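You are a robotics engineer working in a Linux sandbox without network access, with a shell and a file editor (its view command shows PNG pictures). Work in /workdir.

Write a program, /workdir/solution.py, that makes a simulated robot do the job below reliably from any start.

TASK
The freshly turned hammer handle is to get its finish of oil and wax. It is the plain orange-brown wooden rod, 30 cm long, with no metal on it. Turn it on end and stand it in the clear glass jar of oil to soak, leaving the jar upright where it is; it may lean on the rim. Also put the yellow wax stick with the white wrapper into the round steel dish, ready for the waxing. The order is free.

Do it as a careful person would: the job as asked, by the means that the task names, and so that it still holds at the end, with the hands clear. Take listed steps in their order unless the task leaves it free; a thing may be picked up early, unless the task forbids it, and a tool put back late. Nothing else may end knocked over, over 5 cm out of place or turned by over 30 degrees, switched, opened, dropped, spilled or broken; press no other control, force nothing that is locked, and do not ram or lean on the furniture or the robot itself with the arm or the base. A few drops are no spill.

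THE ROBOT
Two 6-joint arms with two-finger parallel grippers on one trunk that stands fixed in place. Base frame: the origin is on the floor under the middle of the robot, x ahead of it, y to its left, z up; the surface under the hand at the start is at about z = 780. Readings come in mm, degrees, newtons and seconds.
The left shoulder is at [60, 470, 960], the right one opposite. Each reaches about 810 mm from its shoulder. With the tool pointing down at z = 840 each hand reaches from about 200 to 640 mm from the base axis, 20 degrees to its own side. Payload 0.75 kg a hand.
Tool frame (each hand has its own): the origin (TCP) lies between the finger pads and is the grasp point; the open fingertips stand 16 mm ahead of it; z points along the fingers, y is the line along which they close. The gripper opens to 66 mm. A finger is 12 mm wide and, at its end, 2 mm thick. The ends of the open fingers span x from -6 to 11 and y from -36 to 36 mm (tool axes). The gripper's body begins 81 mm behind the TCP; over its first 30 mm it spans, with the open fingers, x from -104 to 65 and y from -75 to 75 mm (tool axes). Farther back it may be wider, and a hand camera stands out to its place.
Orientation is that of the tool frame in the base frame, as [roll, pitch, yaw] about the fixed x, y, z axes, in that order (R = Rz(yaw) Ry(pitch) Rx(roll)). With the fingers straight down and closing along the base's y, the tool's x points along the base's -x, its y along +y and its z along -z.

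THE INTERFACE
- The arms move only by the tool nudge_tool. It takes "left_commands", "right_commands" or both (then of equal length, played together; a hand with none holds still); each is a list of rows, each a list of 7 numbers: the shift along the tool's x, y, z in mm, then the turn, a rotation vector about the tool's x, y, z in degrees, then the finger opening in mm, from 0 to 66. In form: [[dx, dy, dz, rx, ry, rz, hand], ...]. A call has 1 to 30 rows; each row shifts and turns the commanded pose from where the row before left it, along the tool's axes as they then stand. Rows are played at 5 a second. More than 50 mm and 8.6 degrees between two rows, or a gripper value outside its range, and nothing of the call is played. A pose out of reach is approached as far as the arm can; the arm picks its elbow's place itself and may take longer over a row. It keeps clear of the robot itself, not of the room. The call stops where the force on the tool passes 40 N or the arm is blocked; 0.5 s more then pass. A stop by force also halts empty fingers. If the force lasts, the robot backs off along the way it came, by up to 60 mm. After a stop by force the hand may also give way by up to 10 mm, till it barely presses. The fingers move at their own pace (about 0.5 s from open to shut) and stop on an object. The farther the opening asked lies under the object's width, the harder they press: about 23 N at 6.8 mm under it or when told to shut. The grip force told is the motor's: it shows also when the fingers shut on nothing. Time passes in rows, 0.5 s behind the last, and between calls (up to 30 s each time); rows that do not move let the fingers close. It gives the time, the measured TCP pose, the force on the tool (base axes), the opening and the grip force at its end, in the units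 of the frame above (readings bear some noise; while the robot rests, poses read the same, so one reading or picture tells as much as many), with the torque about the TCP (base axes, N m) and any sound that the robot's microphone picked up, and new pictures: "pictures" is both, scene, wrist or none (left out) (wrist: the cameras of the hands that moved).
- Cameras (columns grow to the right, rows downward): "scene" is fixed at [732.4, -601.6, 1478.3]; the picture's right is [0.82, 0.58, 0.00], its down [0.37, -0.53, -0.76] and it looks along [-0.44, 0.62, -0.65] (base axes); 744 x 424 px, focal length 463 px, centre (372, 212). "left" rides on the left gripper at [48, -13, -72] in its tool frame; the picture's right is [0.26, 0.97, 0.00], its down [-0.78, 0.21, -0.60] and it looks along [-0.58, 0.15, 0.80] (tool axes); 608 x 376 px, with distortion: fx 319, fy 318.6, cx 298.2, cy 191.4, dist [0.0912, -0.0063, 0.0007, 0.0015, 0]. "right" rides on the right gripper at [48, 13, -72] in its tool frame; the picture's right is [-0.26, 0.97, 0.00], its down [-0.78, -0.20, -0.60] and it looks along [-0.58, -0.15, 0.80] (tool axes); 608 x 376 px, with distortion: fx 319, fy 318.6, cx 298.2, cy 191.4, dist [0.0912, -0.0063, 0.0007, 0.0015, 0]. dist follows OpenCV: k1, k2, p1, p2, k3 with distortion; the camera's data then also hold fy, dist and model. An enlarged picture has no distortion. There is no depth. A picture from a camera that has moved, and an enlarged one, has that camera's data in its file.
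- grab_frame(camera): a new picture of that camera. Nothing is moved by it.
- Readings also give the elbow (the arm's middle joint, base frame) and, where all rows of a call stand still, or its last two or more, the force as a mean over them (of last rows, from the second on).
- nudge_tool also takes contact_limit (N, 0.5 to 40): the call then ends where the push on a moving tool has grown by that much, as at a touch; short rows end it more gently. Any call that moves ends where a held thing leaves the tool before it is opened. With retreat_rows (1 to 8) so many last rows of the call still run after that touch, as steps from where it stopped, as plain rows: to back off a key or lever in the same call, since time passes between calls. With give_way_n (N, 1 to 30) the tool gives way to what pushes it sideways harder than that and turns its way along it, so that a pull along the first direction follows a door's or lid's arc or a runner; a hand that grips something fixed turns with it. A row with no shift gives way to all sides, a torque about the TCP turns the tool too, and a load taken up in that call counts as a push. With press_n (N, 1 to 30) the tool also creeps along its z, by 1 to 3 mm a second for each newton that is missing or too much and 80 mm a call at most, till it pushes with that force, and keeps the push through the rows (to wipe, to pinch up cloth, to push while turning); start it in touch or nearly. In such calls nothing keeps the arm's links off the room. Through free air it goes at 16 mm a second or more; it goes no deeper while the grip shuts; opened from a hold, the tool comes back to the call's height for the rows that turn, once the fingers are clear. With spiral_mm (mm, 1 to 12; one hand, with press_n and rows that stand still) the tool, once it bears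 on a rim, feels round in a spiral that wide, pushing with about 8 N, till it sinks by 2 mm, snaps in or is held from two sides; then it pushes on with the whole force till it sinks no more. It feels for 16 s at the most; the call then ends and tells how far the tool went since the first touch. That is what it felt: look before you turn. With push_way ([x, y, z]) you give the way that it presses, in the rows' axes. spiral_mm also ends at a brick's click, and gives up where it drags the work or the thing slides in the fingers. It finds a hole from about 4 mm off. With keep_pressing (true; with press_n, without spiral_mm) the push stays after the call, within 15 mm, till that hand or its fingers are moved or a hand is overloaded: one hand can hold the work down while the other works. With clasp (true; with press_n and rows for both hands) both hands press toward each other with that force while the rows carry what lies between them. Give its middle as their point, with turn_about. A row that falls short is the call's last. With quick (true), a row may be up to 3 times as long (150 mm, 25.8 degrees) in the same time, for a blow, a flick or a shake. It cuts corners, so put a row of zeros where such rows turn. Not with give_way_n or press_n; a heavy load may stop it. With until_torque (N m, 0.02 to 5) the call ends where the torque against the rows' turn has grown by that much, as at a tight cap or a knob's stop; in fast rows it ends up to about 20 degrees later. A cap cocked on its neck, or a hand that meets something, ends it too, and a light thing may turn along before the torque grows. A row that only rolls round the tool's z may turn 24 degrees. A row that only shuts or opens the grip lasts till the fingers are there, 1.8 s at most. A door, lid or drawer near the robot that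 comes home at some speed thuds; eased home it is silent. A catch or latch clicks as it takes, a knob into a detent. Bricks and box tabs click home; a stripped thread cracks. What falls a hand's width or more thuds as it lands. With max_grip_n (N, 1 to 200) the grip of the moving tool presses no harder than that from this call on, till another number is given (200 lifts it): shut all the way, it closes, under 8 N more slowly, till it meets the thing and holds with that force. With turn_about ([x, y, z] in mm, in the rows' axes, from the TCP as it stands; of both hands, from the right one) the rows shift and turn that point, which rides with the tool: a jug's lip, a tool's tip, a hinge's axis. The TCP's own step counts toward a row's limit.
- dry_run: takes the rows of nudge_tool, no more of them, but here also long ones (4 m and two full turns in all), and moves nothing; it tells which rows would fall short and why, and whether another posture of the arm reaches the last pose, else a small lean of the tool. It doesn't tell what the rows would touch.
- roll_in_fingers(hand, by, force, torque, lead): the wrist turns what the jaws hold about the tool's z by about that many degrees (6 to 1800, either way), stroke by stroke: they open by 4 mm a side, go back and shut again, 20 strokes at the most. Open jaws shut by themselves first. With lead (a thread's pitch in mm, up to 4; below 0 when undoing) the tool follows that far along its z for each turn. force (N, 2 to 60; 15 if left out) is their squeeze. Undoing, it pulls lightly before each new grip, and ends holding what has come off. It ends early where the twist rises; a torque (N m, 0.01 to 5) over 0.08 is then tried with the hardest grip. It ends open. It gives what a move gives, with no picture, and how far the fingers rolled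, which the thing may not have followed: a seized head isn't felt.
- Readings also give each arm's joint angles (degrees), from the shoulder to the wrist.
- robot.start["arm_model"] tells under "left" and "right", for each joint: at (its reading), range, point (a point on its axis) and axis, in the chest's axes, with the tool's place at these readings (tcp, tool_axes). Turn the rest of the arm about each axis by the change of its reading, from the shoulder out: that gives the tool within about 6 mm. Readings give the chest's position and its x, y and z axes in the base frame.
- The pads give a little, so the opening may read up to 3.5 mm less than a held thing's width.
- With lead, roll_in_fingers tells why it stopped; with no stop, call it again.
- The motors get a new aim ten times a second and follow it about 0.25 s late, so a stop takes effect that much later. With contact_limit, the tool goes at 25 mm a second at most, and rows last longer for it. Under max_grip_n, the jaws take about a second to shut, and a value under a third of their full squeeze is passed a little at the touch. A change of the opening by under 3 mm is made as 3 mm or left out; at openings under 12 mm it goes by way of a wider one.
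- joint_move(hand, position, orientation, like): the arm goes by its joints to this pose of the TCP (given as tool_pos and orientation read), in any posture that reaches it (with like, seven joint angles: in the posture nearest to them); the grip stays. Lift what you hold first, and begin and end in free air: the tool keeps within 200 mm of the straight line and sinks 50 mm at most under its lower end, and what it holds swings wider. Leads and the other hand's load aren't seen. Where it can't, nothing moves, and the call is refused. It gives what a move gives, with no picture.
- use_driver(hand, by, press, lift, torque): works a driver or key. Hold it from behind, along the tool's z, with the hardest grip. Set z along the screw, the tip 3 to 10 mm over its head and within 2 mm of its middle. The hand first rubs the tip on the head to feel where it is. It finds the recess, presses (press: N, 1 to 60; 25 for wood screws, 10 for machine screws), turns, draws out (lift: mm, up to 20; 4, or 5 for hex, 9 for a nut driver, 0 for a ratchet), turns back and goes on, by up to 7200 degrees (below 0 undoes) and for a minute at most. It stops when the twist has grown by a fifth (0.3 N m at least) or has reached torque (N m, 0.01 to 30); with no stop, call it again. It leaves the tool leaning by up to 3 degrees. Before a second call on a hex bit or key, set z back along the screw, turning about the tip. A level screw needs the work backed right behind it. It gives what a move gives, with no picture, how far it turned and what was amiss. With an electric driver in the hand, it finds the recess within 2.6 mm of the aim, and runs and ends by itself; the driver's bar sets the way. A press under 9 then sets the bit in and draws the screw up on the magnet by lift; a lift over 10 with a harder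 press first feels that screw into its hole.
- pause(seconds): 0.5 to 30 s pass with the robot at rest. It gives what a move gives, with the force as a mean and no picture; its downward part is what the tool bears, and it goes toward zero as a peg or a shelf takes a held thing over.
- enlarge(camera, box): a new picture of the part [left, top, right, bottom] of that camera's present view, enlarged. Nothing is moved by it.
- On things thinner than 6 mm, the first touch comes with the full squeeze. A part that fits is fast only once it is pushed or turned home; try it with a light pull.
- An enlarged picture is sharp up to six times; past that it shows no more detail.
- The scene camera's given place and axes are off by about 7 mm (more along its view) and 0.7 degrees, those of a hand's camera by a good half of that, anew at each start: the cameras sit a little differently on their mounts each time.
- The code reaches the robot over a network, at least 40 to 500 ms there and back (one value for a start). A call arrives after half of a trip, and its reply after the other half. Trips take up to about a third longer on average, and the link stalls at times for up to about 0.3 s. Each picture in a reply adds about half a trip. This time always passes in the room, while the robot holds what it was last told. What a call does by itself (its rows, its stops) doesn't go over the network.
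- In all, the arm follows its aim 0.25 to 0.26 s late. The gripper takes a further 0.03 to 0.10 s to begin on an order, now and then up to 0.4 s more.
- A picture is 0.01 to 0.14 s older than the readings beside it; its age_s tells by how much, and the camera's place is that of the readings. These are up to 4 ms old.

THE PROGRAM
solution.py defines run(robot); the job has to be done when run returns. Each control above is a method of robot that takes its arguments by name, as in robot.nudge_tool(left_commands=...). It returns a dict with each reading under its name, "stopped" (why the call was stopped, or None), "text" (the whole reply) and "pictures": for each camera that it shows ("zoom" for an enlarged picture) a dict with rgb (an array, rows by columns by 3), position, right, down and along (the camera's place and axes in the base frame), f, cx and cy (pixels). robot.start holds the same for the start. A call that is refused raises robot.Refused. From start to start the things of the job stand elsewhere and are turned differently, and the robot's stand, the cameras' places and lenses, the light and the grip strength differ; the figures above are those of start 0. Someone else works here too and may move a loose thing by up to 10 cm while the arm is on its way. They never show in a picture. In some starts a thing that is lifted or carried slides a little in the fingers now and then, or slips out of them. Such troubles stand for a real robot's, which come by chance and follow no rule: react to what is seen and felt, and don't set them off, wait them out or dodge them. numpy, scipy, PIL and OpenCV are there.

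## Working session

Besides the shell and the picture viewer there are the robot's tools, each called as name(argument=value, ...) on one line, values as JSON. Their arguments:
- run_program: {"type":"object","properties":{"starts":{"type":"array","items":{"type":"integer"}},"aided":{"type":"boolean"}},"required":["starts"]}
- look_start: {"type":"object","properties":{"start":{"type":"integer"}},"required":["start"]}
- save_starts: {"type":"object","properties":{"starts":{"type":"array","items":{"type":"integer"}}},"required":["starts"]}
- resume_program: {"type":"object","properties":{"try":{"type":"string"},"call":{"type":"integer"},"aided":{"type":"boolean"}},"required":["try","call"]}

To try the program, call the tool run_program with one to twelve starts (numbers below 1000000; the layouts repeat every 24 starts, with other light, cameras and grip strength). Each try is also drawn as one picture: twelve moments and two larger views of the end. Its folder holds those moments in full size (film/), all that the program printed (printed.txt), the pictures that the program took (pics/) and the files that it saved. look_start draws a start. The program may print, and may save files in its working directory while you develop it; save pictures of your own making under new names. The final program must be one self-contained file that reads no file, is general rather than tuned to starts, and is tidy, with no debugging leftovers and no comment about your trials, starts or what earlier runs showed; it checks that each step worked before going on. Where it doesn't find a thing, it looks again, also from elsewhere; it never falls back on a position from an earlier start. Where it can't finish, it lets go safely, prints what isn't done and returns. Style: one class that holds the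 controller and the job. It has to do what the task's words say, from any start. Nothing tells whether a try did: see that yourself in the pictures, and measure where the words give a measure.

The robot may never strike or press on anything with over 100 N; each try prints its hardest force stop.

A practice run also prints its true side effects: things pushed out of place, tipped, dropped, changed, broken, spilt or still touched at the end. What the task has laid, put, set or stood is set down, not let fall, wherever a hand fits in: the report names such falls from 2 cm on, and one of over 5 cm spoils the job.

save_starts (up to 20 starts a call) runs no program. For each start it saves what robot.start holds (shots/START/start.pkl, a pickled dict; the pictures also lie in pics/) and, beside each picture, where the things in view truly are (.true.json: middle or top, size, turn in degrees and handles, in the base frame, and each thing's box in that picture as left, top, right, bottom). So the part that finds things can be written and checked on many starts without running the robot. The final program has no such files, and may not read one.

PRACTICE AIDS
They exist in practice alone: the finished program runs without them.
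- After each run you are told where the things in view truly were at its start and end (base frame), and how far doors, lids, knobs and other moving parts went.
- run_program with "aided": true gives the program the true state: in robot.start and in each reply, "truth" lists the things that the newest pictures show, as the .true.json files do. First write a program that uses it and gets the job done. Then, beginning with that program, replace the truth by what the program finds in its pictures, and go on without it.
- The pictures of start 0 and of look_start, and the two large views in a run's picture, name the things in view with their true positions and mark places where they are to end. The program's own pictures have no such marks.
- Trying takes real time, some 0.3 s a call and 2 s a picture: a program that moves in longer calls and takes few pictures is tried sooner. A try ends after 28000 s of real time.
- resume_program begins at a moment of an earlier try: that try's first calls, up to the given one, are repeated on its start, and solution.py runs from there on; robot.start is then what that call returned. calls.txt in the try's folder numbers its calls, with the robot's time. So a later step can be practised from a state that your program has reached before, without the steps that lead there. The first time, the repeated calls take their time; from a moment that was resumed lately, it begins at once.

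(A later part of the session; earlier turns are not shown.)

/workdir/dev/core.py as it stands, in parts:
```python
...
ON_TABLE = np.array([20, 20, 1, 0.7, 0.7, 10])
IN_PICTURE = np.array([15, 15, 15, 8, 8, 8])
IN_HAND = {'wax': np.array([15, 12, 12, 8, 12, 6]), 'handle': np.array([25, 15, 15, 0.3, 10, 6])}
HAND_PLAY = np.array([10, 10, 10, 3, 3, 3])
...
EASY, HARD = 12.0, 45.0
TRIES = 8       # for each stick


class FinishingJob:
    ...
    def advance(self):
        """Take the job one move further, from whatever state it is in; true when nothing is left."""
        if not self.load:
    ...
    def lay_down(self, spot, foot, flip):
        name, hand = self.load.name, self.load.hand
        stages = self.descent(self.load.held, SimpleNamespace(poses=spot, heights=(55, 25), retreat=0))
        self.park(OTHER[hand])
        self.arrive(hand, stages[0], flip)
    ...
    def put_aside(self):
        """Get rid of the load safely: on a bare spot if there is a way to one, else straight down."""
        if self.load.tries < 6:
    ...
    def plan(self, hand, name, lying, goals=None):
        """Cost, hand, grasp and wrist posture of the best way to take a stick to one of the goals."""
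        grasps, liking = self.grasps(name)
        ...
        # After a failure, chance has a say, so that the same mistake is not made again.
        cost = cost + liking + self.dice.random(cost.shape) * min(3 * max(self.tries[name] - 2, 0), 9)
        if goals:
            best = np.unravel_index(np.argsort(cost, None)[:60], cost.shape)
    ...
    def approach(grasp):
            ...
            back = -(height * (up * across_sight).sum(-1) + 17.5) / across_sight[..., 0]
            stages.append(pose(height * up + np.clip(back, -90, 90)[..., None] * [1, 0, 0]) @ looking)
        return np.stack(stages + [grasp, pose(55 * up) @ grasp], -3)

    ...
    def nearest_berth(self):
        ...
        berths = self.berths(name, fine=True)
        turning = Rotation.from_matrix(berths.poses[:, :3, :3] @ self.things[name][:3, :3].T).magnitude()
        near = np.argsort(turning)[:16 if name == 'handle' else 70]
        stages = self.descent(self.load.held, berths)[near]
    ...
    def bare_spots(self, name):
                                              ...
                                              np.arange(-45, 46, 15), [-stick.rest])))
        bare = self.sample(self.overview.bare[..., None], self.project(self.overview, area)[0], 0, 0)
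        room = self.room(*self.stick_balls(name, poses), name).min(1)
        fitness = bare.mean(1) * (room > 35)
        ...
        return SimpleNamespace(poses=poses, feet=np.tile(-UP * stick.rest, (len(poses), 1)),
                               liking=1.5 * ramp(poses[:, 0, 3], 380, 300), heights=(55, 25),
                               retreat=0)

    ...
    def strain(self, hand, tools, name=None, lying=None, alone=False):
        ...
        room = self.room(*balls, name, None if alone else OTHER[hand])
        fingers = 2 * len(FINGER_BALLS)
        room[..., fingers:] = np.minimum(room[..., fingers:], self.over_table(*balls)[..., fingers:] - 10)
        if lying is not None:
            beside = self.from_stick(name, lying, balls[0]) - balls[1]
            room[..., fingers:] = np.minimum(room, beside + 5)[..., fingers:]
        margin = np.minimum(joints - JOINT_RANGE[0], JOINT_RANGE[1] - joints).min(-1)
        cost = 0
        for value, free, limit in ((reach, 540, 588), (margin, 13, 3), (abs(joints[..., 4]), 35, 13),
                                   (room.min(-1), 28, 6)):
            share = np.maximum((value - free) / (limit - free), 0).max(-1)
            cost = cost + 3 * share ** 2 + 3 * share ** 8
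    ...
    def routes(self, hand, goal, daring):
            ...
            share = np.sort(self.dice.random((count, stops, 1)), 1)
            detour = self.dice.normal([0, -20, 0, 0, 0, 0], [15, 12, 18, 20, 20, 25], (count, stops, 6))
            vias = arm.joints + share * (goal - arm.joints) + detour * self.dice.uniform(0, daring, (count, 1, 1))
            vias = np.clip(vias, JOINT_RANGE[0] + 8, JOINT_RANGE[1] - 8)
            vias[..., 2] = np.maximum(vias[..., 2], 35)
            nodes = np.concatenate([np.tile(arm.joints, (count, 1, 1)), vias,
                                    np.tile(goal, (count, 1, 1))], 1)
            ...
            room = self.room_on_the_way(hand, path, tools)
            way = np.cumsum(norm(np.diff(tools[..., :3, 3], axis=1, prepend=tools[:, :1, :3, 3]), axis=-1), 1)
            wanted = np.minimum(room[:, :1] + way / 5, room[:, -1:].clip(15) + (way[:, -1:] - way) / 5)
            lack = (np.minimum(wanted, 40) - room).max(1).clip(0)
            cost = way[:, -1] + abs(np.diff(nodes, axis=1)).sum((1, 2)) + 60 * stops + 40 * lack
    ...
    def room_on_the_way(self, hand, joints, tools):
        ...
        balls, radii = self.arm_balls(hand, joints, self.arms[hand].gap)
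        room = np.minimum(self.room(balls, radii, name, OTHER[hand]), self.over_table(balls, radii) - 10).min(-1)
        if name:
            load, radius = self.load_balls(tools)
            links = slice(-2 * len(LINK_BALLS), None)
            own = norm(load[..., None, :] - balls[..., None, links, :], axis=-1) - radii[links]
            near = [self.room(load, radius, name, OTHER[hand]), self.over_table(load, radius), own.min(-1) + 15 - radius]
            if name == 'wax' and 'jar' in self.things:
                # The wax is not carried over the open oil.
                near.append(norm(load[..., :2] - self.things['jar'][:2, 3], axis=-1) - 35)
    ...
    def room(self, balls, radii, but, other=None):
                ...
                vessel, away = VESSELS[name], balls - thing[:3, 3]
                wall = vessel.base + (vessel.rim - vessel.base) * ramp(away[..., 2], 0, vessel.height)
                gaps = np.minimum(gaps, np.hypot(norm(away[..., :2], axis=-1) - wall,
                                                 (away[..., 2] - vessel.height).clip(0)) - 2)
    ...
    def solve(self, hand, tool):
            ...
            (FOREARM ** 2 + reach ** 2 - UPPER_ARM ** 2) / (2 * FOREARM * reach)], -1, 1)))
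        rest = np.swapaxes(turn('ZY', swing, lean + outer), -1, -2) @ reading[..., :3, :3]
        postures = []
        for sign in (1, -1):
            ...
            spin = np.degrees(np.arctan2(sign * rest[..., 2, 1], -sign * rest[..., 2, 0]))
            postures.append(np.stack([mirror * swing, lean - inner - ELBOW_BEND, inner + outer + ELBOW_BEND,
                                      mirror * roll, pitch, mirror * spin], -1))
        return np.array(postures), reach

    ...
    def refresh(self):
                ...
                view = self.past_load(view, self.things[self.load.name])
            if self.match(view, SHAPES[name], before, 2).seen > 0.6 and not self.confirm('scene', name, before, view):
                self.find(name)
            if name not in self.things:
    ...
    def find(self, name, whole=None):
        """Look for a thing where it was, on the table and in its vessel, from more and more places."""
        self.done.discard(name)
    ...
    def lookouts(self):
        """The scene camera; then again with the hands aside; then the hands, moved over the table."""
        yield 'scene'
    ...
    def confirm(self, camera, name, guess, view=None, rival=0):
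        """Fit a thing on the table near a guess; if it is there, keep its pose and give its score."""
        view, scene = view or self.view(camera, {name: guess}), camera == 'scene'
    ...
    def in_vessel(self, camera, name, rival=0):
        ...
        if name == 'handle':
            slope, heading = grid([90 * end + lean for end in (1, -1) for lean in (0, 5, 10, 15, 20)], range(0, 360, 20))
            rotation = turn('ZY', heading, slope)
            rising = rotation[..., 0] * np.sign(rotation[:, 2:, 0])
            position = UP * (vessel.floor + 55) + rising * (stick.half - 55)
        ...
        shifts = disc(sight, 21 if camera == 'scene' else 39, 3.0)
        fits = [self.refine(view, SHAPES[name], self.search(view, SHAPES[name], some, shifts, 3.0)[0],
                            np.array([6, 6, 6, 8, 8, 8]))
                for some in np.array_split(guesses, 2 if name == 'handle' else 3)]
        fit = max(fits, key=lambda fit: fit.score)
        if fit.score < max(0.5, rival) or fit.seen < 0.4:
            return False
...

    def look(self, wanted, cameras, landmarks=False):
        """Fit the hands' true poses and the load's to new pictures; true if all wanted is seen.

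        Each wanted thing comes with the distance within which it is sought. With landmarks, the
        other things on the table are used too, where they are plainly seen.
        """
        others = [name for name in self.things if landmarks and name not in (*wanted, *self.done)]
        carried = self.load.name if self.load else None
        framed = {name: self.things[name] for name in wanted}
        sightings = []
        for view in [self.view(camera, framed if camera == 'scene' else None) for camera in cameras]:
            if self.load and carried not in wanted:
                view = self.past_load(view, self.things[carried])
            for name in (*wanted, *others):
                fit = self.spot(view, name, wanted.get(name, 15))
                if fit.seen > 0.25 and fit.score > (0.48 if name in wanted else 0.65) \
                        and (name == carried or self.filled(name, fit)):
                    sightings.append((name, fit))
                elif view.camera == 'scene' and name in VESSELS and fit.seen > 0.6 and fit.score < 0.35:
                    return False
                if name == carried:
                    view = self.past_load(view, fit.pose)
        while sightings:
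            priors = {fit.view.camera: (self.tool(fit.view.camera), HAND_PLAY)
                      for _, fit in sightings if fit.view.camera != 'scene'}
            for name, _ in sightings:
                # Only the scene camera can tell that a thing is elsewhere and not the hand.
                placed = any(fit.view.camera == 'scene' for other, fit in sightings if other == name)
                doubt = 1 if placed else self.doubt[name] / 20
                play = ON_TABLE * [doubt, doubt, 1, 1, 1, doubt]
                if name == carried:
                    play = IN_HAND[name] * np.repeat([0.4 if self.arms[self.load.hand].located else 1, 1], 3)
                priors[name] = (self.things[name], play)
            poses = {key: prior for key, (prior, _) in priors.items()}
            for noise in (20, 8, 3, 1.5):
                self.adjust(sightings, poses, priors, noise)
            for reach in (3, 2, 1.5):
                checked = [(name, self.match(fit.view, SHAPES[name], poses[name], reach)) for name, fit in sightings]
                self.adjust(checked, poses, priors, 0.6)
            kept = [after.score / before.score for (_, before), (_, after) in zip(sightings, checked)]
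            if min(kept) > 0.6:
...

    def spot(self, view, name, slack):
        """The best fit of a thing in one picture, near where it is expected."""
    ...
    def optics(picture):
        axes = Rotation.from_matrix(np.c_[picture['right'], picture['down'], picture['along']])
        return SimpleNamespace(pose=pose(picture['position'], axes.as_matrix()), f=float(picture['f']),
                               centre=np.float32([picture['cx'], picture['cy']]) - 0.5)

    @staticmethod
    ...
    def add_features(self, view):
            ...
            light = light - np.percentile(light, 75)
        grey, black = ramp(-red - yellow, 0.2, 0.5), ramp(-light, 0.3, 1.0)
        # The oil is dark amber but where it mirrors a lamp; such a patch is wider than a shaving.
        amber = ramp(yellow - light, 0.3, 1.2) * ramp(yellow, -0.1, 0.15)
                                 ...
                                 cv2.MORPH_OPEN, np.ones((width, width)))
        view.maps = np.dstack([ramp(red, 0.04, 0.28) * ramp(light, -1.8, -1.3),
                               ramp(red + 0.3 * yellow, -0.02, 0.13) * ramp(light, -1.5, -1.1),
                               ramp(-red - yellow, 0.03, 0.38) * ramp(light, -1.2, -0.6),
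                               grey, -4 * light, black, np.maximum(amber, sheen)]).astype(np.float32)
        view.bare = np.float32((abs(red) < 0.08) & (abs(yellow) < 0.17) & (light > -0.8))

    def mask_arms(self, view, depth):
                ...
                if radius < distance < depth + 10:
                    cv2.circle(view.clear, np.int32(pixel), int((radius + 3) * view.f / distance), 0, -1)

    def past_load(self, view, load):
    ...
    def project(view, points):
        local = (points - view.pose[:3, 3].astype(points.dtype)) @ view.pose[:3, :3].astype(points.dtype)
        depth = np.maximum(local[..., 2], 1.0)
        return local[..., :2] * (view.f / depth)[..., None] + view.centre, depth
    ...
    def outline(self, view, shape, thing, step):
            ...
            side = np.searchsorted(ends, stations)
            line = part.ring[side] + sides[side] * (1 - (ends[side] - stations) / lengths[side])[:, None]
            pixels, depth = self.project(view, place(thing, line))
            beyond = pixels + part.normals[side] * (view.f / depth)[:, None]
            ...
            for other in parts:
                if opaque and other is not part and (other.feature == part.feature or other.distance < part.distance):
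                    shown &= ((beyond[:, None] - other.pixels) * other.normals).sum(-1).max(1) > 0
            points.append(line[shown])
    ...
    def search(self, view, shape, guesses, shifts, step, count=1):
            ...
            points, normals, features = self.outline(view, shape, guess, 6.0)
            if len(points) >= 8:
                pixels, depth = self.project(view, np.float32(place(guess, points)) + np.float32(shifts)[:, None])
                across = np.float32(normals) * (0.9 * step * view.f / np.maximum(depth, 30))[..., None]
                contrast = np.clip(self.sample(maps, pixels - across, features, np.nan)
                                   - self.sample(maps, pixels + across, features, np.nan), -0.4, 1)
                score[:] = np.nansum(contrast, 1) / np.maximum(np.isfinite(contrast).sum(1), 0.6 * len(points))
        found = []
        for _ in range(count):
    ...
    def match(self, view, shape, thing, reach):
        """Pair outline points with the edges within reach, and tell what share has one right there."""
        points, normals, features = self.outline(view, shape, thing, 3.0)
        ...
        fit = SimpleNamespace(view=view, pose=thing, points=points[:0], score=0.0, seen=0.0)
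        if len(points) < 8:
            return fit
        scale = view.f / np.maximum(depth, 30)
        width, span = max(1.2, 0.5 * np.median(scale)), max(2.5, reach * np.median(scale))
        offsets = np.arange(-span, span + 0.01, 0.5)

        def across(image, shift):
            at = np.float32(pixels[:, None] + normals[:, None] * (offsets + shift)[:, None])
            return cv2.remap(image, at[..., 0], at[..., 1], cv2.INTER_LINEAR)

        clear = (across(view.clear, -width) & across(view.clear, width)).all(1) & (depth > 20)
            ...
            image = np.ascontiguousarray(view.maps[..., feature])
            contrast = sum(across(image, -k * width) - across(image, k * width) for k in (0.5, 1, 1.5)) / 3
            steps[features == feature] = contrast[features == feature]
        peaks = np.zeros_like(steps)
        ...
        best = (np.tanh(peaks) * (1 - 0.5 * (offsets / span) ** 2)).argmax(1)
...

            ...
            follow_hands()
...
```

```bash
cd /workdir/dev && cp core.py core_v6.py && python3 - <<'EOF'
from ed import Ed
e=Ed()
R=e.rep
R('"""Take the job one move further, from whatever state it is in; true when nothing is left."""',
  '"""Take the job one move further, from whatever state; true when nothing is left."""')
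R("""        stages = self.descent(self.load.held, SimpleNamespace(poses=spot, heights=(55, 25), retreat=0))
""","""        goal = SimpleNamespace(poses=spot, heights=OVER_SPOT, retreat=0)
        stages = self.descent(self.load.held, goal)
""")
R("""                               liking=1.5 * ramp(poses[:, 0, 3], 380, 300), heights=(55, 25),
""","""                               liking=1.5 * ramp(poses[:, 0, 3], 380, 300), heights=OVER_SPOT,
""")
R("""TRIES = 8       # for each stick
""","""TRIES = 8       # for each stick
OVER_SPOT = (55, 25)        # the heights from which a stick is laid on the table
""")
R('"""Get rid of the load safely: on a bare spot if there is a way to one, else straight down."""',
  '"""Set the load down safely: on a bare spot if there is a way, else where it hangs."""')
R('"""Cost, hand, grasp and wrist posture of the best way to take a stick to one of the goals."""',
  '"""Cost, hand, grasp and wrist posture of the best way to take a stick to some goal."""')
R("""        cost = cost + liking + self.dice.random(cost.shape) * min(3 * max(self.tries[name] - 2, 0), 9)
""","""        chance = np.clip(3 * (self.tries[name] - 2), 0, 9)
        cost = cost + liking + self.dice.random(cost.shape) * chance
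""")
R("""            stages.append(pose(height * up + np.clip(back, -90, 90)[..., None] * [1, 0, 0]) @ looking)
""","""            shift = height * up + np.clip(back, -90, 90)[..., None] * [1, 0, 0]
            stages.append(pose(shift) @ looking)
""")
R("""        turning = Rotation.from_matrix(berths.poses[:, :3, :3] @ self.things[name][:3, :3].T).magnitude()
""","""        hanging = self.things[name][:3, :3]
        turning = Rotation.from_matrix(berths.poses[:, :3, :3] @ hanging.T).magnitude()
""")
R("""        bare = self.sample(self.overview.bare[..., None], self.project(self.overview, area)[0], 0, 0)
""","""        pixels = self.project(self.overview, area)[0]
        bare = self.sample(self.overview.bare[..., None], pixels, 0, 0)
""")
R("""        fingers = 2 * len(FINGER_BALLS)
        room[..., fingers:] = np.minimum(room[..., fingers:], self.over_table(*balls)[..., fingers:] - 10)
        if lying is not None:
            beside = self.from_stick(name, lying, balls[0]) - balls[1]
            room[..., fingers:] = np.minimum(room, beside + 5)[..., fingers:]
""","""        body = np.s_[..., 2 * len(FINGER_BALLS):]
        room[body] = np.minimum(room, self.over_table(*balls) - 10)[body]
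        if lying is not None:
            beside = self.from_stick(name, lying, balls[0]) - balls[1]
            room[body] = np.minimum(room, beside + 5)[body]
""")
R("""        for value, free, limit in ((reach, 540, 588), (margin, 13, 3), (abs(joints[..., 4]), 35, 13),
                                   (room.min(-1), 28, 6)):
""","""        for value, free, limit in ((reach, 540, 588), (margin, 13, 3),
                                   (abs(joints[..., 4]), 35, 13), (room.min(-1), 28, 6)):
""")
R("""            detour = self.dice.normal([0, -20, 0, 0, 0, 0], [15, 12, 18, 20, 20, 25], (count, stops, 6))
            vias = arm.joints + share * (goal - arm.joints) + detour * self.dice.uniform(0, daring, (count, 1, 1))
""","""            detour = self.dice.normal([0, -20, 0, 0, 0, 0], [15, 12, 18, 20, 20, 25],
                                      (count, stops, 6))
            detour *= self.dice.uniform(0, daring, (count, 1, 1))
            vias = arm.joints + share * (goal - arm.joints) + detour
""")
R("""            way = np.cumsum(norm(np.diff(tools[..., :3, 3], axis=1, prepend=tools[:, :1, :3, 3]), axis=-1), 1)
            wanted = np.minimum(room[:, :1] + way / 5, room[:, -1:].clip(15) + (way[:, -1:] - way) / 5)
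""","""            strides = np.diff(tools[..., :3, 3], axis=1, prepend=tools[:, :1, :3, 3])
            way = np.cumsum(norm(strides, axis=-1), 1)
            wanted = np.minimum(room[:, :1] + way / 5,
                                room[:, -1:].clip(15) + (way[:, -1:] - way) / 5)
""")
R("""        room = np.minimum(self.room(balls, radii, name, OTHER[hand]), self.over_table(balls, radii) - 10).min(-1)
""","""        room = np.minimum(self.room(balls, radii, name, OTHER[hand]),
                          self.over_table(balls, radii) - 10).min(-1)
""")
R("""            near = [self.room(load, radius, name, OTHER[hand]), self.over_table(load, radius), own.min(-1) + 15 - radius]
""","""            near = [self.room(load, radius, name, OTHER[hand]), self.over_table(load, radius),
                    own.min(-1) + 15 - radius]
""")
R("""                wall = vessel.base + (vessel.rim - vessel.base) * ramp(away[..., 2], 0, vessel.height)
""","""                wall = np.interp(away[..., 2], (0, vessel.height), (vessel.base, vessel.rim))
""")
R("""            postures.append(np.stack([mirror * swing, lean - inner - ELBOW_BEND, inner + outer + ELBOW_BEND,
                                      mirror * roll, pitch, mirror * spin], -1))
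""","""            postures.append(np.stack([mirror * swing, lift, bend, mirror * roll, pitch,
                                      mirror * spin], -1))
""")
R("""        rest = np.swapaxes(turn('ZY', swing, lean + outer), -1, -2) @ reading[..., :3, :3]
""","""        lift, bend = lean - inner - ELBOW_BEND, inner + outer + ELBOW_BEND
        rest = np.swapaxes(turn('ZY', swing, lean + outer), -1, -2) @ reading[..., :3, :3]
""")
R("""            if self.match(view, SHAPES[name], before, 2).seen > 0.6 and not self.confirm('scene', name, before, view):
""","""            in_view = self.match(view, SHAPES[name], before, 2).seen > 0.6
            if in_view and not self.confirm('scene', name, before, view):
""")
R('"""Look for a thing where it was, on the table and in its vessel, from more and more places."""',
  '"""Look for a thing where it was, on the table and in its vessel, from ever new places."""')
R('"""The scene camera; then again with the hands aside; then the hands, moved over the table."""',
  '"""The scene camera; the same with the hands aside; the hands, moved over the table."""')
R('"""Fit a thing on the table near a guess; if it is there, keep its pose and give its score."""',
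  '"""Fit a thing on the table near a guess; if it is there, keep the pose, give a score."""')
R("""            slope, heading = grid([90 * end + lean for end in (1, -1) for lean in (0, 5, 10, 15, 20)], range(0, 360, 20))
            rotation = turn('ZY', heading, slope)
""","""            upright, lean, heading = grid((90, -90), range(0, 21, 5), range(0, 360, 20))
            rotation = turn('ZY', heading, upright + lean)
""")
R("""        fits = [self.refine(view, SHAPES[name], self.search(view, SHAPES[name], some, shifts, 3.0)[0],
                            np.array([6, 6, 6, 8, 8, 8]))
                for some in np.array_split(guesses, 2 if name == 'handle' else 3)]
        fit = max(fits, key=lambda fit: fit.score)
""","""        likeliest = [self.search(view, SHAPES[name], some, shifts, 3.0)[0]
                     for some in np.array_split(guesses, 2 if name == 'handle' else 3)]
        fit = max((self.refine(view, SHAPES[name], guess, IN_VESSEL) for guess in likeliest),
                  key=lambda fit: fit.score)
""")
R("""IN_PICTURE = np.array([15, 15, 15, 8, 8, 8])
""","""IN_VESSEL = np.array([6, 6, 6, 8, 8, 8])
IN_PICTURE = np.array([15, 15, 15, 8, 8, 8])
""")
# look, split into its steps
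e.between("    def look(self, wanted, cameras, landmarks=False):","    def spot(self, view, name, slack):",'''    def look(self, wanted, cameras, landmarks=False):
        """Fit the hands' true poses and the load's to new pictures; true if all wanted is seen.

        Each wanted thing comes with the distance within which it is sought. With landmarks, the
        other things on the table are used too, where they are plainly seen.
        """
        others = [name for name in self.things if landmarks and name not in (*wanted, *self.done)]
        poses = self.reconcile(self.sightings(wanted, others, cameras))
        for key, found in poses.items():
            if key in SIDE:
                self.correct(key, found)
            else:
                self.things[key] = found
        if self.load and self.load.name in poses:
            hand, found = self.load.hand, poses[self.load.name]
            self.load.held = self.centred(inv(self.tool(hand)) @ found)
            self.correct(hand, found @ inv(self.load.held))
        return set(wanted) <= set(poses)

    def sightings(self, wanted, others, cameras):
        """Names and fits of things in new pictures; none if a vessel has plainly left its place."""
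        carried = self.load.name if self.load else None
        framed = {name: self.things[name] for name in wanted}
        views = [self.view(camera, framed if camera == 'scene' else None) for camera in cameras]
        sightings = []
        for view in views:
            if carried and carried not in wanted:
                view = self.past_load(view, self.things[carried])
            for name in (*wanted, *others):
                fit = self.spot(view, name, wanted.get(name, 15))
                proven = fit.seen > 0.25 and fit.score > (0.48 if name in wanted else 0.65)
                gone = view.camera == 'scene' and fit.seen > 0.6 and fit.score < 0.35
                if proven and (name == carried or self.filled(name, fit)):
                    sightings.append((name, fit))
                elif gone and name in VESSELS:
                    return []
                if name == carried:
                    view = self.past_load(view, fit.pose)
        return sightings

    def reconcile(self, sightings):
        """The poses of things and hands that agree with the sightings, the odd ones left out."""
        while sightings:
            priors = self.priors(sightings)
            poses = {key: prior for key, (prior, _) in priors.items()}
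            for noise in (20, 8, 3, 1.5):
                self.adjust(sightings, poses, priors, noise)
            for reach in (3, 2, 1.5):
                checked = [(name, self.match(fit.view, SHAPES[name], poses[name], reach))
                           for name, fit in sightings]
                self.adjust(checked, poses, priors, 0.6)
            kept = [after.score / before.score
                    for (_, before), (_, after) in zip(sightings, checked)]
            if min(kept) > 0.6:
                return poses
            del sightings[int(np.argmin(kept))]
        return {}

    def priors(self, sightings):
        """Where the hands and things in the sightings are thought to be, and how firmly."""
        priors = {fit.view.camera: (self.tool(fit.view.camera), HAND_PLAY)
                  for _, fit in sightings if fit.view.camera != 'scene'}
        # Only the scene camera can tell that a thing is elsewhere and not the hand.
        placed = [name for name, fit in sightings if fit.view.camera == 'scene']
        for name, _ in sightings:
            doubt = 1 if name in placed else self.doubt[name] / 20
            play = ON_TABLE * [doubt, doubt, 1, 1, 1, doubt]
            if self.load and name == self.load.name:
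                located = self.arms[self.load.hand].located
                play = IN_HAND[name] * np.repeat([0.4 if located else 1, 1], 3)
            priors[name] = (self.things[name], play)
        return priors

''')
R("""        return SimpleNamespace(pose=pose(picture['position'], axes.as_matrix()), f=float(picture['f']),
                               centre=""","""        return SimpleNamespace(pose=pose(picture['position'], axes.as_matrix()),
                               f=float(picture['f']),
                               centre=""")
R("""        view.maps = np.dstack([ramp(red, 0.04, 0.28) * ramp(light, -1.8, -1.3),
                               ramp(red + 0.3 * yellow, -0.02, 0.13) * ramp(light, -1.5, -1.1),
                               ramp(-red - yellow, 0.03, 0.38) * ramp(light, -1.2, -0.6),
                               grey, -4 * light, black, np.maximum(amber, sheen)]).astype(np.float32)
""","""        maps = {ORANGE: ramp(red, 0.04, 0.28) * ramp(light, -1.8, -1.3),
                YELLOW: ramp(red + 0.3 * yellow, -0.02, 0.13) * ramp(light, -1.5, -1.1),
                WHITE: ramp(-red - yellow, 0.03, 0.38) * ramp(light, -1.2, -0.6),
                GREY: ramp(-red - yellow, 0.2, 0.5), DARKER: -4 * light,
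                BLACK: ramp(-light, 0.3, 1.0), OIL: np.maximum(amber, sheen)}
        view.maps = np.float32(np.dstack([maps[feature] for feature in sorted(maps)]))
""")
R("""        grey, black = ramp(-red - yellow, 0.2, 0.5), ramp(-light, 0.3, 1.0)
""","")
R("""                    cv2.circle(view.clear, np.int32(pixel), int((radius + 3) * view.f / distance), 0, -1)
""","""                    size = int((radius + 3) * view.f / distance)
                    cv2.circle(view.clear, np.int32(pixel), size, 0, -1)
""")
R("""        local = (points - view.pose[:3, 3].astype(points.dtype)) @ view.pose[:3, :3].astype(points.dtype)
""","""        eye = view.pose.astype(points.dtype)
        local = (points - eye[:3, 3]) @ eye[:3, :3]
""")
R("""            line = part.ring[side] + sides[side] * (1 - (ends[side] - stations) / lengths[side])[:, None]
""","""            share = 1 - (ends[side] - stations) / lengths[side]
            line = part.ring[side] + sides[side] * share[:, None]
""")
R("""                if opaque and other is not part and (other.feature == part.feature or other.distance < part.distance):
""","""                covers = other.feature == part.feature or other.distance < part.distance
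                if opaque and other is not part and covers:
""")
R("""            if len(points) >= 8:
                pixels, depth = self.project(view, np.float32(place(guess, points)) + np.float32(shifts)[:, None])
                across = np.float32(normals) * (0.9 * step * view.f / np.maximum(depth, 30))[..., None]
                contrast = np.clip(self.sample(maps, pixels - across, features, np.nan)
                                   - self.sample(maps, pixels + across, features, np.nan), -0.4, 1)
                score[:] = np.nansum(contrast, 1) / np.maximum(np.isfinite(contrast).sum(1), 0.6 * len(points))
""","""            if len(points) < 8:
                continue
            shifted = np.float32(place(guess, points)) + np.float32(shifts)[:, None]
            pixels, depth = self.project(view, shifted)
            across = np.float32(normals) * (0.9 * step * view.f / np.maximum(depth, 30))[..., None]
            contrast = np.clip(self.sample(maps, pixels - across, features, np.nan)
                               - self.sample(maps, pixels + across, features, np.nan), -0.4, 1)
            seen = np.isfinite(contrast).sum(1)
            score[:] = np.nansum(contrast, 1) / np.maximum(seen, 0.6 * len(points))
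""")
R('"""Pair outline points with the edges within reach, and tell what share has one right there."""',
  '"""Pair outline points with edges within reach; the score is the share that lie on one."""')
R("""            contrast = sum(across(image, -k * width) - across(image, k * width) for k in (0.5, 1, 1.5)) / 3
""","""            contrast = sum(across(image, -k * width) - across(image, k * width)
                           for k in (0.5, 1, 1.5)) / 3
""")
R("""        peaks = np.zeros_like(steps)
        peaks[:, 1:-1] = steps[:, 1:-1] * ((steps[:, 1:-1] >= steps[:, :-2]) & (steps[:, 1:-1] > steps[:, 2:]))
""","""        peaks, inner = np.zeros_like(steps), steps[:, 1:-1]
        peaks[:, 1:-1] = inner * ((inner >= steps[:, :-2]) & (inner > steps[:, 2:]))
""")
R("""        firmness = block_diag(*[guess[:3, :3] / spread ** 2 @ guess[:3, :3].T for guess, play in priors.values()
""","""        firmness = block_diag(*[guess[:3, :3] / spread ** 2 @ guess[:3, :3].T
                                for guess, play in priors.values()
""")
R("""            normal, pull = firmness.copy(), firmness @ np.ravel([offset(poses[key], priors[key][0]) for key in priors])
""","""            normal = firmness.copy()
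            pull = firmness @ np.ravel([offset(poses[key], priors[key][0]) for key in priors])
""")
R("""                ways = np.c_[fit.normals, ((view.centre - pixels) * fit.normals).sum(1) / view.f] @ view.pose[:3, :3].T
""","""                inward = ((view.centre - pixels) * fit.normals).sum(1) / view.f
                ways = np.c_[fit.normals, inward] @ view.pose[:3, :3].T
""")
R("""                        slopes[:, slots[key]] = sign * np.c_[ways, np.cross(points - poses[key][:3, 3], ways)]
""","""                        levers = np.cross(points - poses[key][:3, 3], ways)
                        slopes[:, slots[key]] = sign * np.c_[ways, levers]
""")
e.save()
EOF
awk 'length>100{print NR": "$0}' core.py; python3 - <<'EOF'
import ast,re
s=open('/workdir/dev/core.py').read()
t=ast.parse(s)
names=[n.name for n in ast.walk(t) if isinstance(n,ast.FunctionDef)]
consts=[x.id for n in t.body if isinstance(n,ast.Assign) for tg in n.targets for x in ast.walk(tg) if isinstance(x,ast.Name)]
for n in names+consts:
    if len(re.findall(r'\b'+n+r'\b',s))<2: print('unused',n)
for f in ast.walk(t):
    if isinstance(f,ast.FunctionDef):
        st={x.id for x in ast.walk(f) if isinstance(x,ast.Name) and isinstance(x.ctx,ast.Store)}|{a.arg for a in f.args.args}
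        ld={x.id for x in ast.walk(f) if isinstance(x,ast.Name) and isinstance(x.ctx,ast.Load)}
        if st-ld-{'_'}: print(f.name,st-ld-{'_'})
EOF
ls /workdir/dev
```

```text
unused __init__
bias.pkl
build.sh
camerr.py
col.py
core.py
core_v1.py
core_v2.py
core_v3.py
core_v4.py
core_v5.py
core_v6.py
desc.py
e1.py
e10.py
e2.py
e3.py
e4.py
e5.py
e6.py
e7.py
e8.py
e9.py
ed.py
ex.py
fault.py
fb.py
fz.py
jar.pkl
jb.pkl
jb0.py
jb1.py
jb2.py
kin.py
lay.py
m0.png
m1.png
m2.png
m3.png
mont.py
prof.py
replay.py
rl.pkl
rl.py
sw.py
t.py
t1.py
t10.py
t11.py
t12.py
t13.py
t14.py
t15.py
t16.py
t17.py
t2.py
t3.py
t4.py
t5.py
t6.py
t7.py
t8.py
t9.py
tf.py
th.py
tile.py
tplan.py
tplan2.py
tr.py
tz.py
v.png
v2.png
vis.py
wrap.py
```

```bash
cd /workdir/dev && cat replay.py; cat rl.py | head -40
```

```text
import sys,pickle,copy,glob,time,numpy as np,cv2
from core import *
import core
from tile import tile
np.set_printoptions(precision=2,suppress=True,linewidth=200)
class Fake:
    Refused=KeyError
    def __init__(s,pics): s.pics=list(pics)
    def enlarge(s,**k):
        p=dict(s.pics.pop(0)); p['rgb']=cv2.imdecode(p['rgb'],1); return {'pictures':{'zoom':p}}
def restore(rec,cls=FinishingJob):
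    J=cls.__new__(cls); J.__dict__.update(copy.deepcopy(rec[2])); J.robot=Fake(rec[3]); J.overview=None; return J
def records(run): return pickle.load(open(f'/workdir/runs/{run}/records.pkl','rb'))
def runs(pat): return sorted(p.split('/')[-2] for p in glob.glob(f'/workdir/runs/{pat}/records.pkl'))
def overlay(J,v,shape,X,im=None,col=(255,255,0)):
    im=v.rgb[...,::-1].copy() if im is None else im
    for u in J.project(v,place(X,J.outline(v,shape,X,4.0)[0]))[0]:
        if abs(u).max()<5000: cv2.circle(im,(int(u[0]*4),int(u[1]*4)),4,col,-1,16,2)
    return im
# replay the looks of earlier runs with the present code and compare the outcome
from replay import *
from multiprocessing import Pool
class D(FinishingJob):
    def spot(s,view,name,slack):
        f=super().spot(view,name,slack); colour,part=SHAPES[name][0]
        inner=[part.mean(0)+k*(part-part.mean(0)) for k in (.3,.55,.8)]
        px=s.project(view,place(f.pose,np.vstack(inner)))[0]; px=px[s.sample(view.clear[...,None],px,0,0)>0]
        s.L.append((view.camera,name,f.score,f.seen,s.sample(view.maps,px,colour,0).mean() if len(px) else 1)); return f
def one(r):
    R=records(r); out=[]
    for k,rec in enumerate(R[:-1]):
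        if rec[0]!='look': continue
        J=restore(rec,D); J.L=[]; a=rec[1]
        if isinstance(a[0],list):
            wanted={n:(18 if n in VESSELS and len(a[0])==2 else a[2]) for n in a[0]}; a=(wanted,a[1],a[2]*a[3])
        ok=J.look(*a); T=rec[4]; e=np.nan
        if J.load and all(n in T for n in a[0]) and len(a[0])==2:
            n,v=a[0]; e=norm((J.things[n][:3,3]-J.things[v][:3,3]-np.array(T[n]['centre'])+T[v]['centre'])[:2])
        out.append((r,k,a[0],ok,J.L,e,J.load and J.load.name))
    return out
if __name__=='__main__':
    with Pool(2) as p: O=sum(p.map(one,sum((runs(x) for x in sys.argv[1:]),[])),[])
    pickle.dump(O,open('rl.pkl','wb'))
    F=lambda L:' '.join(f'{c[0]}:{n[0]} {s:.2f}/{se:.2f}/{f:.2f}' for c,n,s,se,f in L)
    for r,k,w,ok,L,e,c in O:
        if (w and not ok) or e>6 or any(n in w and n!=c and s>.6 and se>.25 and f<.5 for _,n,s,se,f in L): print(r[4:],k,ok,f'{e:.0f}',F([l for l in L if l[1] in w]))
    print(len(O),'err',np.nanpercentile([o[5] for o in O],[50,90,100]))
```

```bash
cd /workdir/dev && cat > eq.py <<'EOF'
# the same recorded looks through two versions of the code
from replay import *
import core_v6
worst=0;n=0
for r in ['024_start110','024_start113','024_start120']:
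    for k,rec in enumerate(records(r)):
        if rec[0] not in('look','in_vessel','find'): continue
        out=[]
        for cls in (core_v6.FinishingJob,FinishingJob):
            J=restore(rec,cls)
            if rec[0]=='find':
                if len(rec[3])<1: continue
                J.confirm('scene',rec[1][0],J.things[rec[1][0]]) if rec[1][0] in J.things else None
                ok=0
            else: ok=getattr(J,rec[0])(*rec[1])
            out.append((ok,np.concatenate([J.things[n].ravel() for n in sorted(J.things)]+[J.tool(h).ravel() for h in SIDE])))
        if out:
            d=abs(out[0][1]-out[1][1]).max(); worst=max(worst,d); n+=1
            if out[0][0]!=out[1][0] or d>1e-3: print(r,k,rec[0],out[0][0],out[1][0],d)
print(n,worst)
EOF
timeout 550 python3 eq.py
```

```text
81 0
```

```bash
cd /workdir/dev && ./build.sh && echo ok
```

```text
ok
```

run_program(starts=[120,122,123,124,125,126,127,128,129,130,131,132])

```text
start 120: the program ran to its end; ended at 157 s after 123 calls; force stops 1, the hardest at 40 N; side effects: none; picture: runs/025_start120/film.png
truly, at the start (base frame, mm): hammer handle middle [393.0, -220.0, 796.0], turned 0.0 degrees; jar of finishing oil middle [532.0, 104.0, 835.0], turned 59.0 degrees; wax stick middle [580.0, -40.0, 791.0], turned 70.0 degrees; steel oil dish middle [297.0, 132.0, 803.0], turned -40.0 degrees; centre punch middle [517.0, -278.0, 786.0], turned -86.0 degrees
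truly, at the end (base frame, mm): hammer handle middle [528.0, 101.0, 934.0], turned 77.0 degrees; jar of finishing oil middle [532.0, 104.0, 835.0], turned 59.0 degrees; wax stick middle [298.0, 138.0, 816.0], turned -108.0 degrees; steel oil dish middle [297.0, 132.0, 803.0], turned -40.0 degrees; coarse sanding block middle [530.0, -490.0, 795.0], turned -94.0 degrees; centre punch middle [517.0, -278.0, 786.0], turned -86.0 degrees
truly, parts that move: caliper leg turns from 0 (shut) to 45 (open) degrees: 0 at the start, 0 to 0 on the way, 0 at the end; banjo lock lever turns from 0 (shut) to 50 (open) degrees: -0 at the start, -0 to -0 on the way, -0 at the end; tool rest lock lever turns from 0 (shut) to 90 (open) degrees: 0 at the start, 0 to 0 on the way, 0 at the end
Setback: the right arm was stopped: stopped (right hand): the force on the tool passed its limit at 40 N (the readings are from after the stop); the commanded pose is now the measured one
Done: the wax is in the dish.
Done: the handle is in the jar.

start 122: the program ran to its end; ended at 150 s after 110 calls; force stops 0; side effects: none; picture: runs/025_start122/film.png
truly, at the start (base frame, mm): hammer handle middle [393.0, -220.0, 796.0], turned 0.0 degrees; jar of finishing oil middle [491.0, 25.0, 835.0], turned 100.0 degrees; wax stick middle [581.0, -130.0, 791.0], turned -17.0 degrees; steel oil dish middle [396.0, 149.0, 803.0], turned 10.0 degrees; centre punch middle [517.0, -278.0, 786.0], turned -86.0 degrees; caliper leg middle [596.0, -261.0, 784.0], turned to 0.0 degrees (shut 0.0, open 45.0); outside calipers middle [645.0, -286.0, 781.0], turned -90.0 degrees; coarse sanding block middle [530.0, -490.0, 795.0], turned -94.0 degrees
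truly, at the end (base frame, mm): hammer handle middle [489.0, 29.0, 934.0], turned 40.0 degrees; jar of finishing oil middle [491.0, 25.0, 835.0], turned 100.0 degrees; wax stick middle [398.0, 149.0, 816.0], turned 33.0 degrees; steel oil dish middle [393.0, 146.0, 803.0], turned 11.0 degrees; coarse sanding block middle [530.0, -490.0, 795.0], turned -94.0 degrees; centre punch middle [517.0, -278.0, 786.0], turned -86.0 degrees
truly, parts that move: caliper leg turns from 0 (shut) to 45 (open) degrees: 0 at the start, 0 to 0 on the way, 0 at the end; banjo lock lever turns from 0 (shut) to 50 (open) degrees: -0 at the start, -0 to -0 on the way, -0 at the end; left bench drawer slides from 0 (shut) to 340 (open) mm: 0 at the start, 0 to 0 on the way, 0 at the end; tool rest lock lever turns from 0 (shut) to 90 (open) degrees: 0 at the start, 0 to 0 on the way, 0 at the end
Done: the wax is in the dish.
Done: the handle is in the jar.

start 123: the program ran to its end; ended at 179 s after 123 calls; force stops 0; side effects: none; picture: runs/025_start123/film.png
truly, at the start (base frame, mm): hammer handle middle [393.0, -170.0, 796.0], turned 0.0 degrees; jar of finishing oil middle [577.0, 80.0, 835.0], turned -138.0 degrees; wax stick middle [584.0, -53.0, 791.0], turned 49.0 degrees; steel oil dish middle [330.0, 113.0, 803.0], turned -9.0 degrees; centre punch middle [517.0, -228.0, 786.0], turned -86.0 degrees; caliper leg middle [596.0, -211.0, 784.0], turned to 0.0 degrees (shut 0.0, open 45.0); outside calipers middle [645.0, -236.0, 781.0], turned -90.0 degrees
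truly, at the end (base frame, mm): hammer handle middle [573.0, 76.0, 934.0], turned 43.0 degrees; jar of finishing oil middle [577.0, 80.0, 835.0], turned -138.0 degrees; wax stick middle [331.0, 118.0, 816.0], turned -101.0 degrees; steel oil dish middle [330.0, 113.0, 803.0], turned -9.0 degrees; coarse sanding block middle [530.0, -440.0, 795.0], turned -94.0 degrees; centre punch middle [517.0, -228.0, 786.0], turned -86.0 degrees
truly, parts that move: caliper leg turns from 0 (shut) to 45 (open) degrees: 0 at the start, 0 to 0 on the way, 0 at the end; banjo lock lever turns from 0 (shut) to 50 (open) degrees: -0 at the start, -0 to -0 on the way, -0 at the end; tool rest lock lever turns from 0 (shut) to 90 (open) degrees: 0 at the start, 0 to 0 on the way, 0 at the end
Done: the wax is in the dish.
Done: the handle is in the jar.

start 124: the program ran to its end; ended at 207 s after 118 calls; force stops 0; side effects: none; picture: runs/025_start124/film.png
truly, at the start (base frame, mm): hammer handle middle [393.0, -170.0, 796.0], turned 0.0 degrees; jar of finishing oil middle [565.0, 97.0, 835.0], turned 2.0 degrees; wax stick middle [516.0, -106.0, 791.0], turned 31.0 degrees; steel oil dish middle [315.0, 65.0, 803.0], turned -110.0 degrees; centre punch middle [517.0, -228.0, 786.0], turned -86.0 degrees; caliper leg middle [596.0, -212.0, 784.0], turned to 0.0 degrees (shut 0.0, open 45.0)
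truly, at the end (base frame, mm): hammer handle middle [561.0, 94.0, 934.0], turned 82.0 degrees; jar of finishing oil middle [565.0, 97.0, 835.0], turned 2.0 degrees; wax stick middle [311.0, 69.0, 816.0], turned -71.0 degrees; steel oil dish middle [315.0, 65.0, 803.0], turned -110.0 degrees; coarse sanding block middle [530.0, -440.0, 795.0], turned -94.0 degrees; centre punch middle [517.0, -228.0, 786.0], turned -86.0 degrees
truly, parts that move: caliper leg turns from 0 (shut) to 45 (open) degrees: 0 at the start, 0 to 0 on the way, 0 at the end; tool rest lock lever turns from 0 (shut) to 90 (open) degrees: 0 at the start, 0 to 0 on the way, 0 at the end
Done: the wax is in the dish.
Done: the handle is in the jar.

start 125: the program ran to its end; ended at 195 s after 144 calls; force stops 0; side effects: wax stick was dropped, not set down; wax stick was let fall 7 cm into its place; picture: runs/025_start125/film.png
truly, at the start (base frame, mm): hammer handle middle [393.0, -170.0, 796.0], turned 0.0 degrees; jar of finishing oil middle [539.0, 87.0, 835.0], turned -160.0 degrees; wax stick middle [543.0, -73.0, 791.0], turned -80.0 degrees; steel oil dish middle [450.0, 222.0, 803.0], turned 72.0 degrees; centre punch middle [517.0, -228.0, 786.0], turned -86.0 degrees; caliper leg middle [596.0, -211.0, 784.0], turned to 0.0 degrees (shut 0.0, open 45.0); outside calipers middle [645.0, -236.0, 781.0], turned -90.0 degrees
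truly, at the end (base frame, mm): hammer handle middle [540.0, 83.0, 934.0], turned 46.0 degrees; jar of finishing oil middle [539.0, 87.0, 835.0], turned -160.0 degrees; wax stick middle [454.0, 232.0, 817.0], turned -124.0 degrees; steel oil dish middle [451.0, 223.0, 803.0], turned 72.0 degrees; coarse sanding block middle [530.0, -440.0, 795.0], turned -94.0 degrees
truly, parts that move: caliper leg turns from 0 (shut) to 45 (open) degrees: 0 at the start, 0 to 0 on the way, 0 at the end
Setback: the wax slipped out of the fingers
Done: the wax is in the dish.
Done: the handle is in the jar.

start 126: the program ran to its end; ended at 158 s after 116 calls; force stops 0; side effects: none; picture: runs/025_start126/film.png
truly, at the start (base frame, mm): hammer handle middle [443.0, -120.0, 796.0], turned 0.0 degrees; jar of finishing oil middle [547.0, 140.0, 835.0], turned -125.0 degrees; wax stick middle [554.0, 9.0, 791.0], turned -28.0 degrees; steel oil dish middle [363.0, 217.0, 803.0], turned 46.0 degrees; centre punch middle [567.0, -178.0, 786.0], turned -86.0 degrees
truly, at the end (base frame, mm): hammer handle middle [547.0, 140.0, 934.0], turned 64.0 degrees; jar of finishing oil middle [547.0, 140.0, 835.0], turned -125.0 degrees; wax stick middle [361.0, 217.0, 816.0], turned -1.0 degrees; steel oil dish middle [366.0, 217.0, 803.0], turned 46.0 degrees
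truly, parts that move: caliper leg turns from 0 (shut) to 45 (open) degrees: 0 at the start, 0 to 0 on the way, 0 at the end; left bench drawer slides from 0 (shut) to 340 (open) mm: 0 at the start, 0 to 0 on the way, 0 at the end
Done: the wax is in the dish.
Done: the handle is in the jar.

start 127: the program ran to its end; ended at 146 s after 115 calls; force stops 0; side effects: none; picture: runs/025_start127/film.png
truly, at the start (base frame, mm): hammer handle middle [393.0, -220.0, 796.0], turned 0.0 degrees; jar of finishing oil middle [568.0, -20.0, 835.0], turned 154.0 degrees; wax stick middle [531.0, -134.0, 791.0], turned -112.0 degrees; steel oil dish middle [408.0, 165.0, 803.0], turned 173.0 degrees; centre punch middle [517.0, -278.0, 786.0], turned -86.0 degrees; caliper leg middle [596.0, -262.0, 784.0], turned to 0.0 degrees (shut 0.0, open 45.0)
truly, at the end (base frame, mm): hammer handle middle [567.0, -21.0, 934.0], turned 31.0 degrees; jar of finishing oil middle [568.0, -20.0, 835.0], turned 154.0 degrees; wax stick middle [400.0, 166.0, 816.0], turned -106.0 degrees; steel oil dish middle [400.0, 160.0, 803.0], turned 169.0 degrees; coarse sanding block middle [530.0, -490.0, 795.0], turned -94.0 degrees; centre punch middle [517.0, -278.0, 786.0], turned -86.0 degrees
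truly, parts that move: caliper leg turns from 0 (shut) to 45 (open) degrees: 0 at the start, 0 to 0 on the way, 0 at the end; banjo lock lever turns from 0 (shut) to 50 (open) degrees: -0 at the start, -0 to -0 on the way, -0 at the end
Done: the wax is in the dish.
Done: the handle is in the jar.

start 128: the program ran to its end; ended at 151 s after 116 calls; force stops 0; side effects: none; picture: runs/025_start128/film.png
truly, at the start (base frame, mm): hammer handle middle [393.0, -220.0, 796.0], turned 0.0 degrees; jar of finishing oil middle [574.0, 76.0, 835.0], turned 132.0 degrees; wax stick middle [581.0, -108.0, 791.0], turned -27.0 degrees; steel oil dish middle [301.0, 169.0, 803.0], turned -1.0 degrees; centre punch middle [517.0, -278.0, 786.0], turned -86.0 degrees; caliper leg middle [596.0, -261.0, 784.0], turned to 0.0 degrees (shut 0.0, open 45.0); outside calipers middle [645.0, -286.0, 781.0], turned -90.0 degrees
truly, at the end (base frame, mm): hammer handle middle [570.0, 75.0, 934.0], turned 46.0 degrees; jar of finishing oil middle [574.0, 76.0, 835.0], turned 132.0 degrees; wax stick middle [298.0, 171.0, 816.0], turned -79.0 degrees; steel oil dish middle [301.0, 166.0, 803.0], turned -2.0 degrees; coarse sanding block middle [530.0, -490.0, 795.0], turned -94.0 degrees; centre punch middle [517.0, -278.0, 786.0], turned -86.0 degrees
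truly, parts that move: caliper leg turns from 0 (shut) to 45 (open) degrees: 0 at the start, 0 to 0 on the way, 0 at the end; banjo lock lever turns from 0 (shut) to 50 (open) degrees: -0 at the start, -0 to -0 on the way, -0 at the end; tool rest lock lever turns from 0 (shut) to 90 (open) degrees: 0 at the start, 0 to 0 on the way, 0 at the end
Done: the wax is in the dish.
Done: the handle is in the jar.

start 129: the program ran to its end; ended at 191 s after 154 calls; force stops 0; side effects: none; picture: runs/025_start129/film.png
truly, at the start (base frame, mm): hammer handle middle [443.0, -170.0, 796.0], turned 0.0 degrees; jar of finishing oil middle [627.0, 145.0, 835.0], turned -152.0 degrees; wax stick middle [582.0, -45.0, 791.0], turned 177.0 degrees; steel oil dish middle [330.0, 55.0, 803.0], turned -12.0 degrees; centre punch middle [567.0, -228.0, 786.0], turned -86.0 degrees; caliper leg middle [646.0, -211.0, 784.0], turned to 0.0 degrees (shut 0.0, open 45.0)
truly, at the end (base frame, mm): hammer handle middle [627.0, 145.0, 934.0], turned -55.0 degrees; jar of finishing oil middle [627.0, 145.0, 835.0], turned -152.0 degrees; wax stick middle [330.0, 60.0, 816.0], turned 90.0 degrees; steel oil dish middle [330.0, 55.0, 803.0], turned -12.0 degrees
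truly, parts that move: caliper leg turns from 0 (shut) to 45 (open) degrees: 0 at the start, 0 to 0 on the way, 0 at the end; left bench drawer slides from 0 (shut) to 340 (open) mm: 0 at the start, 0 to 0 on the way, 0 at the end; tool rest lock lever turns from 0 (shut) to 90 (open) degrees: 0 at the start, 0 to 0 on the way, 0 at the end
Done: the wax is in the dish.
Done: the handle is in the jar.

start 130: the program ran to its end; ended at 163 s after 110 calls; force stops 0; side effects: none; picture: runs/025_start130/film.png
truly, at the start (base frame, mm): hammer handle middle [393.0, -170.0, 796.0], turned 0.0 degrees; jar of finishing oil middle [492.0, 182.0, 835.0], turned -155.0 degrees; wax stick middle [578.0, -69.0, 791.0], turned 66.0 degrees; steel oil dish middle [354.0, 194.0, 803.0], turned -128.0 degrees; centre punch middle [517.0, -228.0, 786.0], turned -86.0 degrees; caliper leg middle [596.0, -212.0, 784.0], turned to 0.0 degrees (shut 0.0, open 45.0)
truly, at the end (base frame, mm): hammer handle middle [491.0, 182.0, 934.0], turned 70.0 degrees; jar of finishing oil middle [492.0, 182.0, 835.0], turned -155.0 degrees; wax stick middle [354.0, 202.0, 817.0], turned 91.0 degrees; steel oil dish middle [354.0, 194.0, 803.0], turned -128.0 degrees; coarse sanding block middle [530.0, -440.0, 795.0], turned -94.0 degrees
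truly, parts that move: caliper leg turns from 0 (shut) to 45 (open) degrees: 0 at the start, 0 to 0 on the way, 0 at the end; banjo lock lever turns from 0 (shut) to 50 (open) degrees: -0 at the start, -0 to -0 on the way, -0 at the end; tool rest lock lever turns from 0 (shut) to 90 (open) degrees: 0 at the start, 0 to 0 on the way, 0 at the end
Done: the wax is in the dish.
Done: the handle is in the jar.

start 131: the program ran to its end; ended at 185 s after 125 calls; force stops 0; side effects: none; picture: runs/025_start131/film.png
truly, at the start (base frame, mm): hammer handle middle [393.0, -170.0, 796.0], turned 0.0 degrees; jar of finishing oil middle [585.0, 51.0, 835.0], turned 84.0 degrees; wax stick middle [484.0, -107.0, 791.0], turned 5.0 degrees; steel oil dish middle [425.0, 112.0, 803.0], turned 55.0 degrees; centre punch middle [517.0, -228.0, 786.0], turned -86.0 degrees; caliper leg middle [596.0, -211.0, 784.0], turned to 0.0 degrees (shut 0.0, open 45.0); outside calipers middle [645.0, -236.0, 781.0], turned -90.0 degrees
truly, at the end (base frame, mm): hammer handle middle [583.0, 48.0, 934.0], turned 43.0 degrees; jar of finishing oil middle [585.0, 51.0, 835.0], turned 84.0 degrees; wax stick middle [431.0, 119.0, 817.0], turned 45.0 degrees; steel oil dish middle [425.0, 112.0, 803.0], turned 55.0 degrees; coarse sanding block middle [530.0, -440.0, 795.0], turned -94.0 degrees
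truly, parts that move: caliper leg turns from 0 (shut) to 45 (open) degrees: 0 at the start, 0 to 0 on the way, 0 at the end; tool rest lock lever turns from 0 (shut) to 90 (open) degrees: 0 at the start, 0 to 0 on the way, 0 at the end; banjo lock lever turns from 0 (shut) to 50 (open) degrees: -0 at the start, -0 to -0 on the way, -0 at the end
Done: the wax is in the dish.
Done: the handle is in the jar.

start 132: the program ran to its end; ended at 225 s after 148 calls; force stops 0; side effects: none; picture: runs/025_start132/film.png
truly, at the start (base frame, mm): hammer handle middle [393.0, -170.0, 796.0], turned 0.0 degrees; jar of finishing oil middle [513.0, 13.0, 835.0], turned 101.0 degrees; wax stick middle [640.0, -104.0, 791.0], turned 7.0 degrees; steel oil dish middle [382.0, 209.0, 803.0], turned -28.0 degrees; centre punch middle [517.0, -228.0, 786.0], turned -86.0 degrees
truly, at the end (base frame, mm): hammer handle middle [515.0, 12.0, 934.0], turned 35.0 degrees; jar of finishing oil middle [513.0, 13.0, 835.0], turned 100.0 degrees; wax stick middle [377.0, 202.0, 817.0], turned 44.0 degrees; steel oil dish middle [381.0, 209.0, 803.0], turned -28.0 degrees; coarse sanding block middle [530.0, -440.0, 795.0], turned -94.0 degrees; centre punch middle [517.0, -228.0, 786.0], turned -86.0 degrees
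truly, parts that move: caliper leg turns from 0 (shut) to 45 (open) degrees: 0 at the start, 0 to 0 on the way, 0 at the end
Done: the wax is in the dish.
Done: the handle is in the jar.
```

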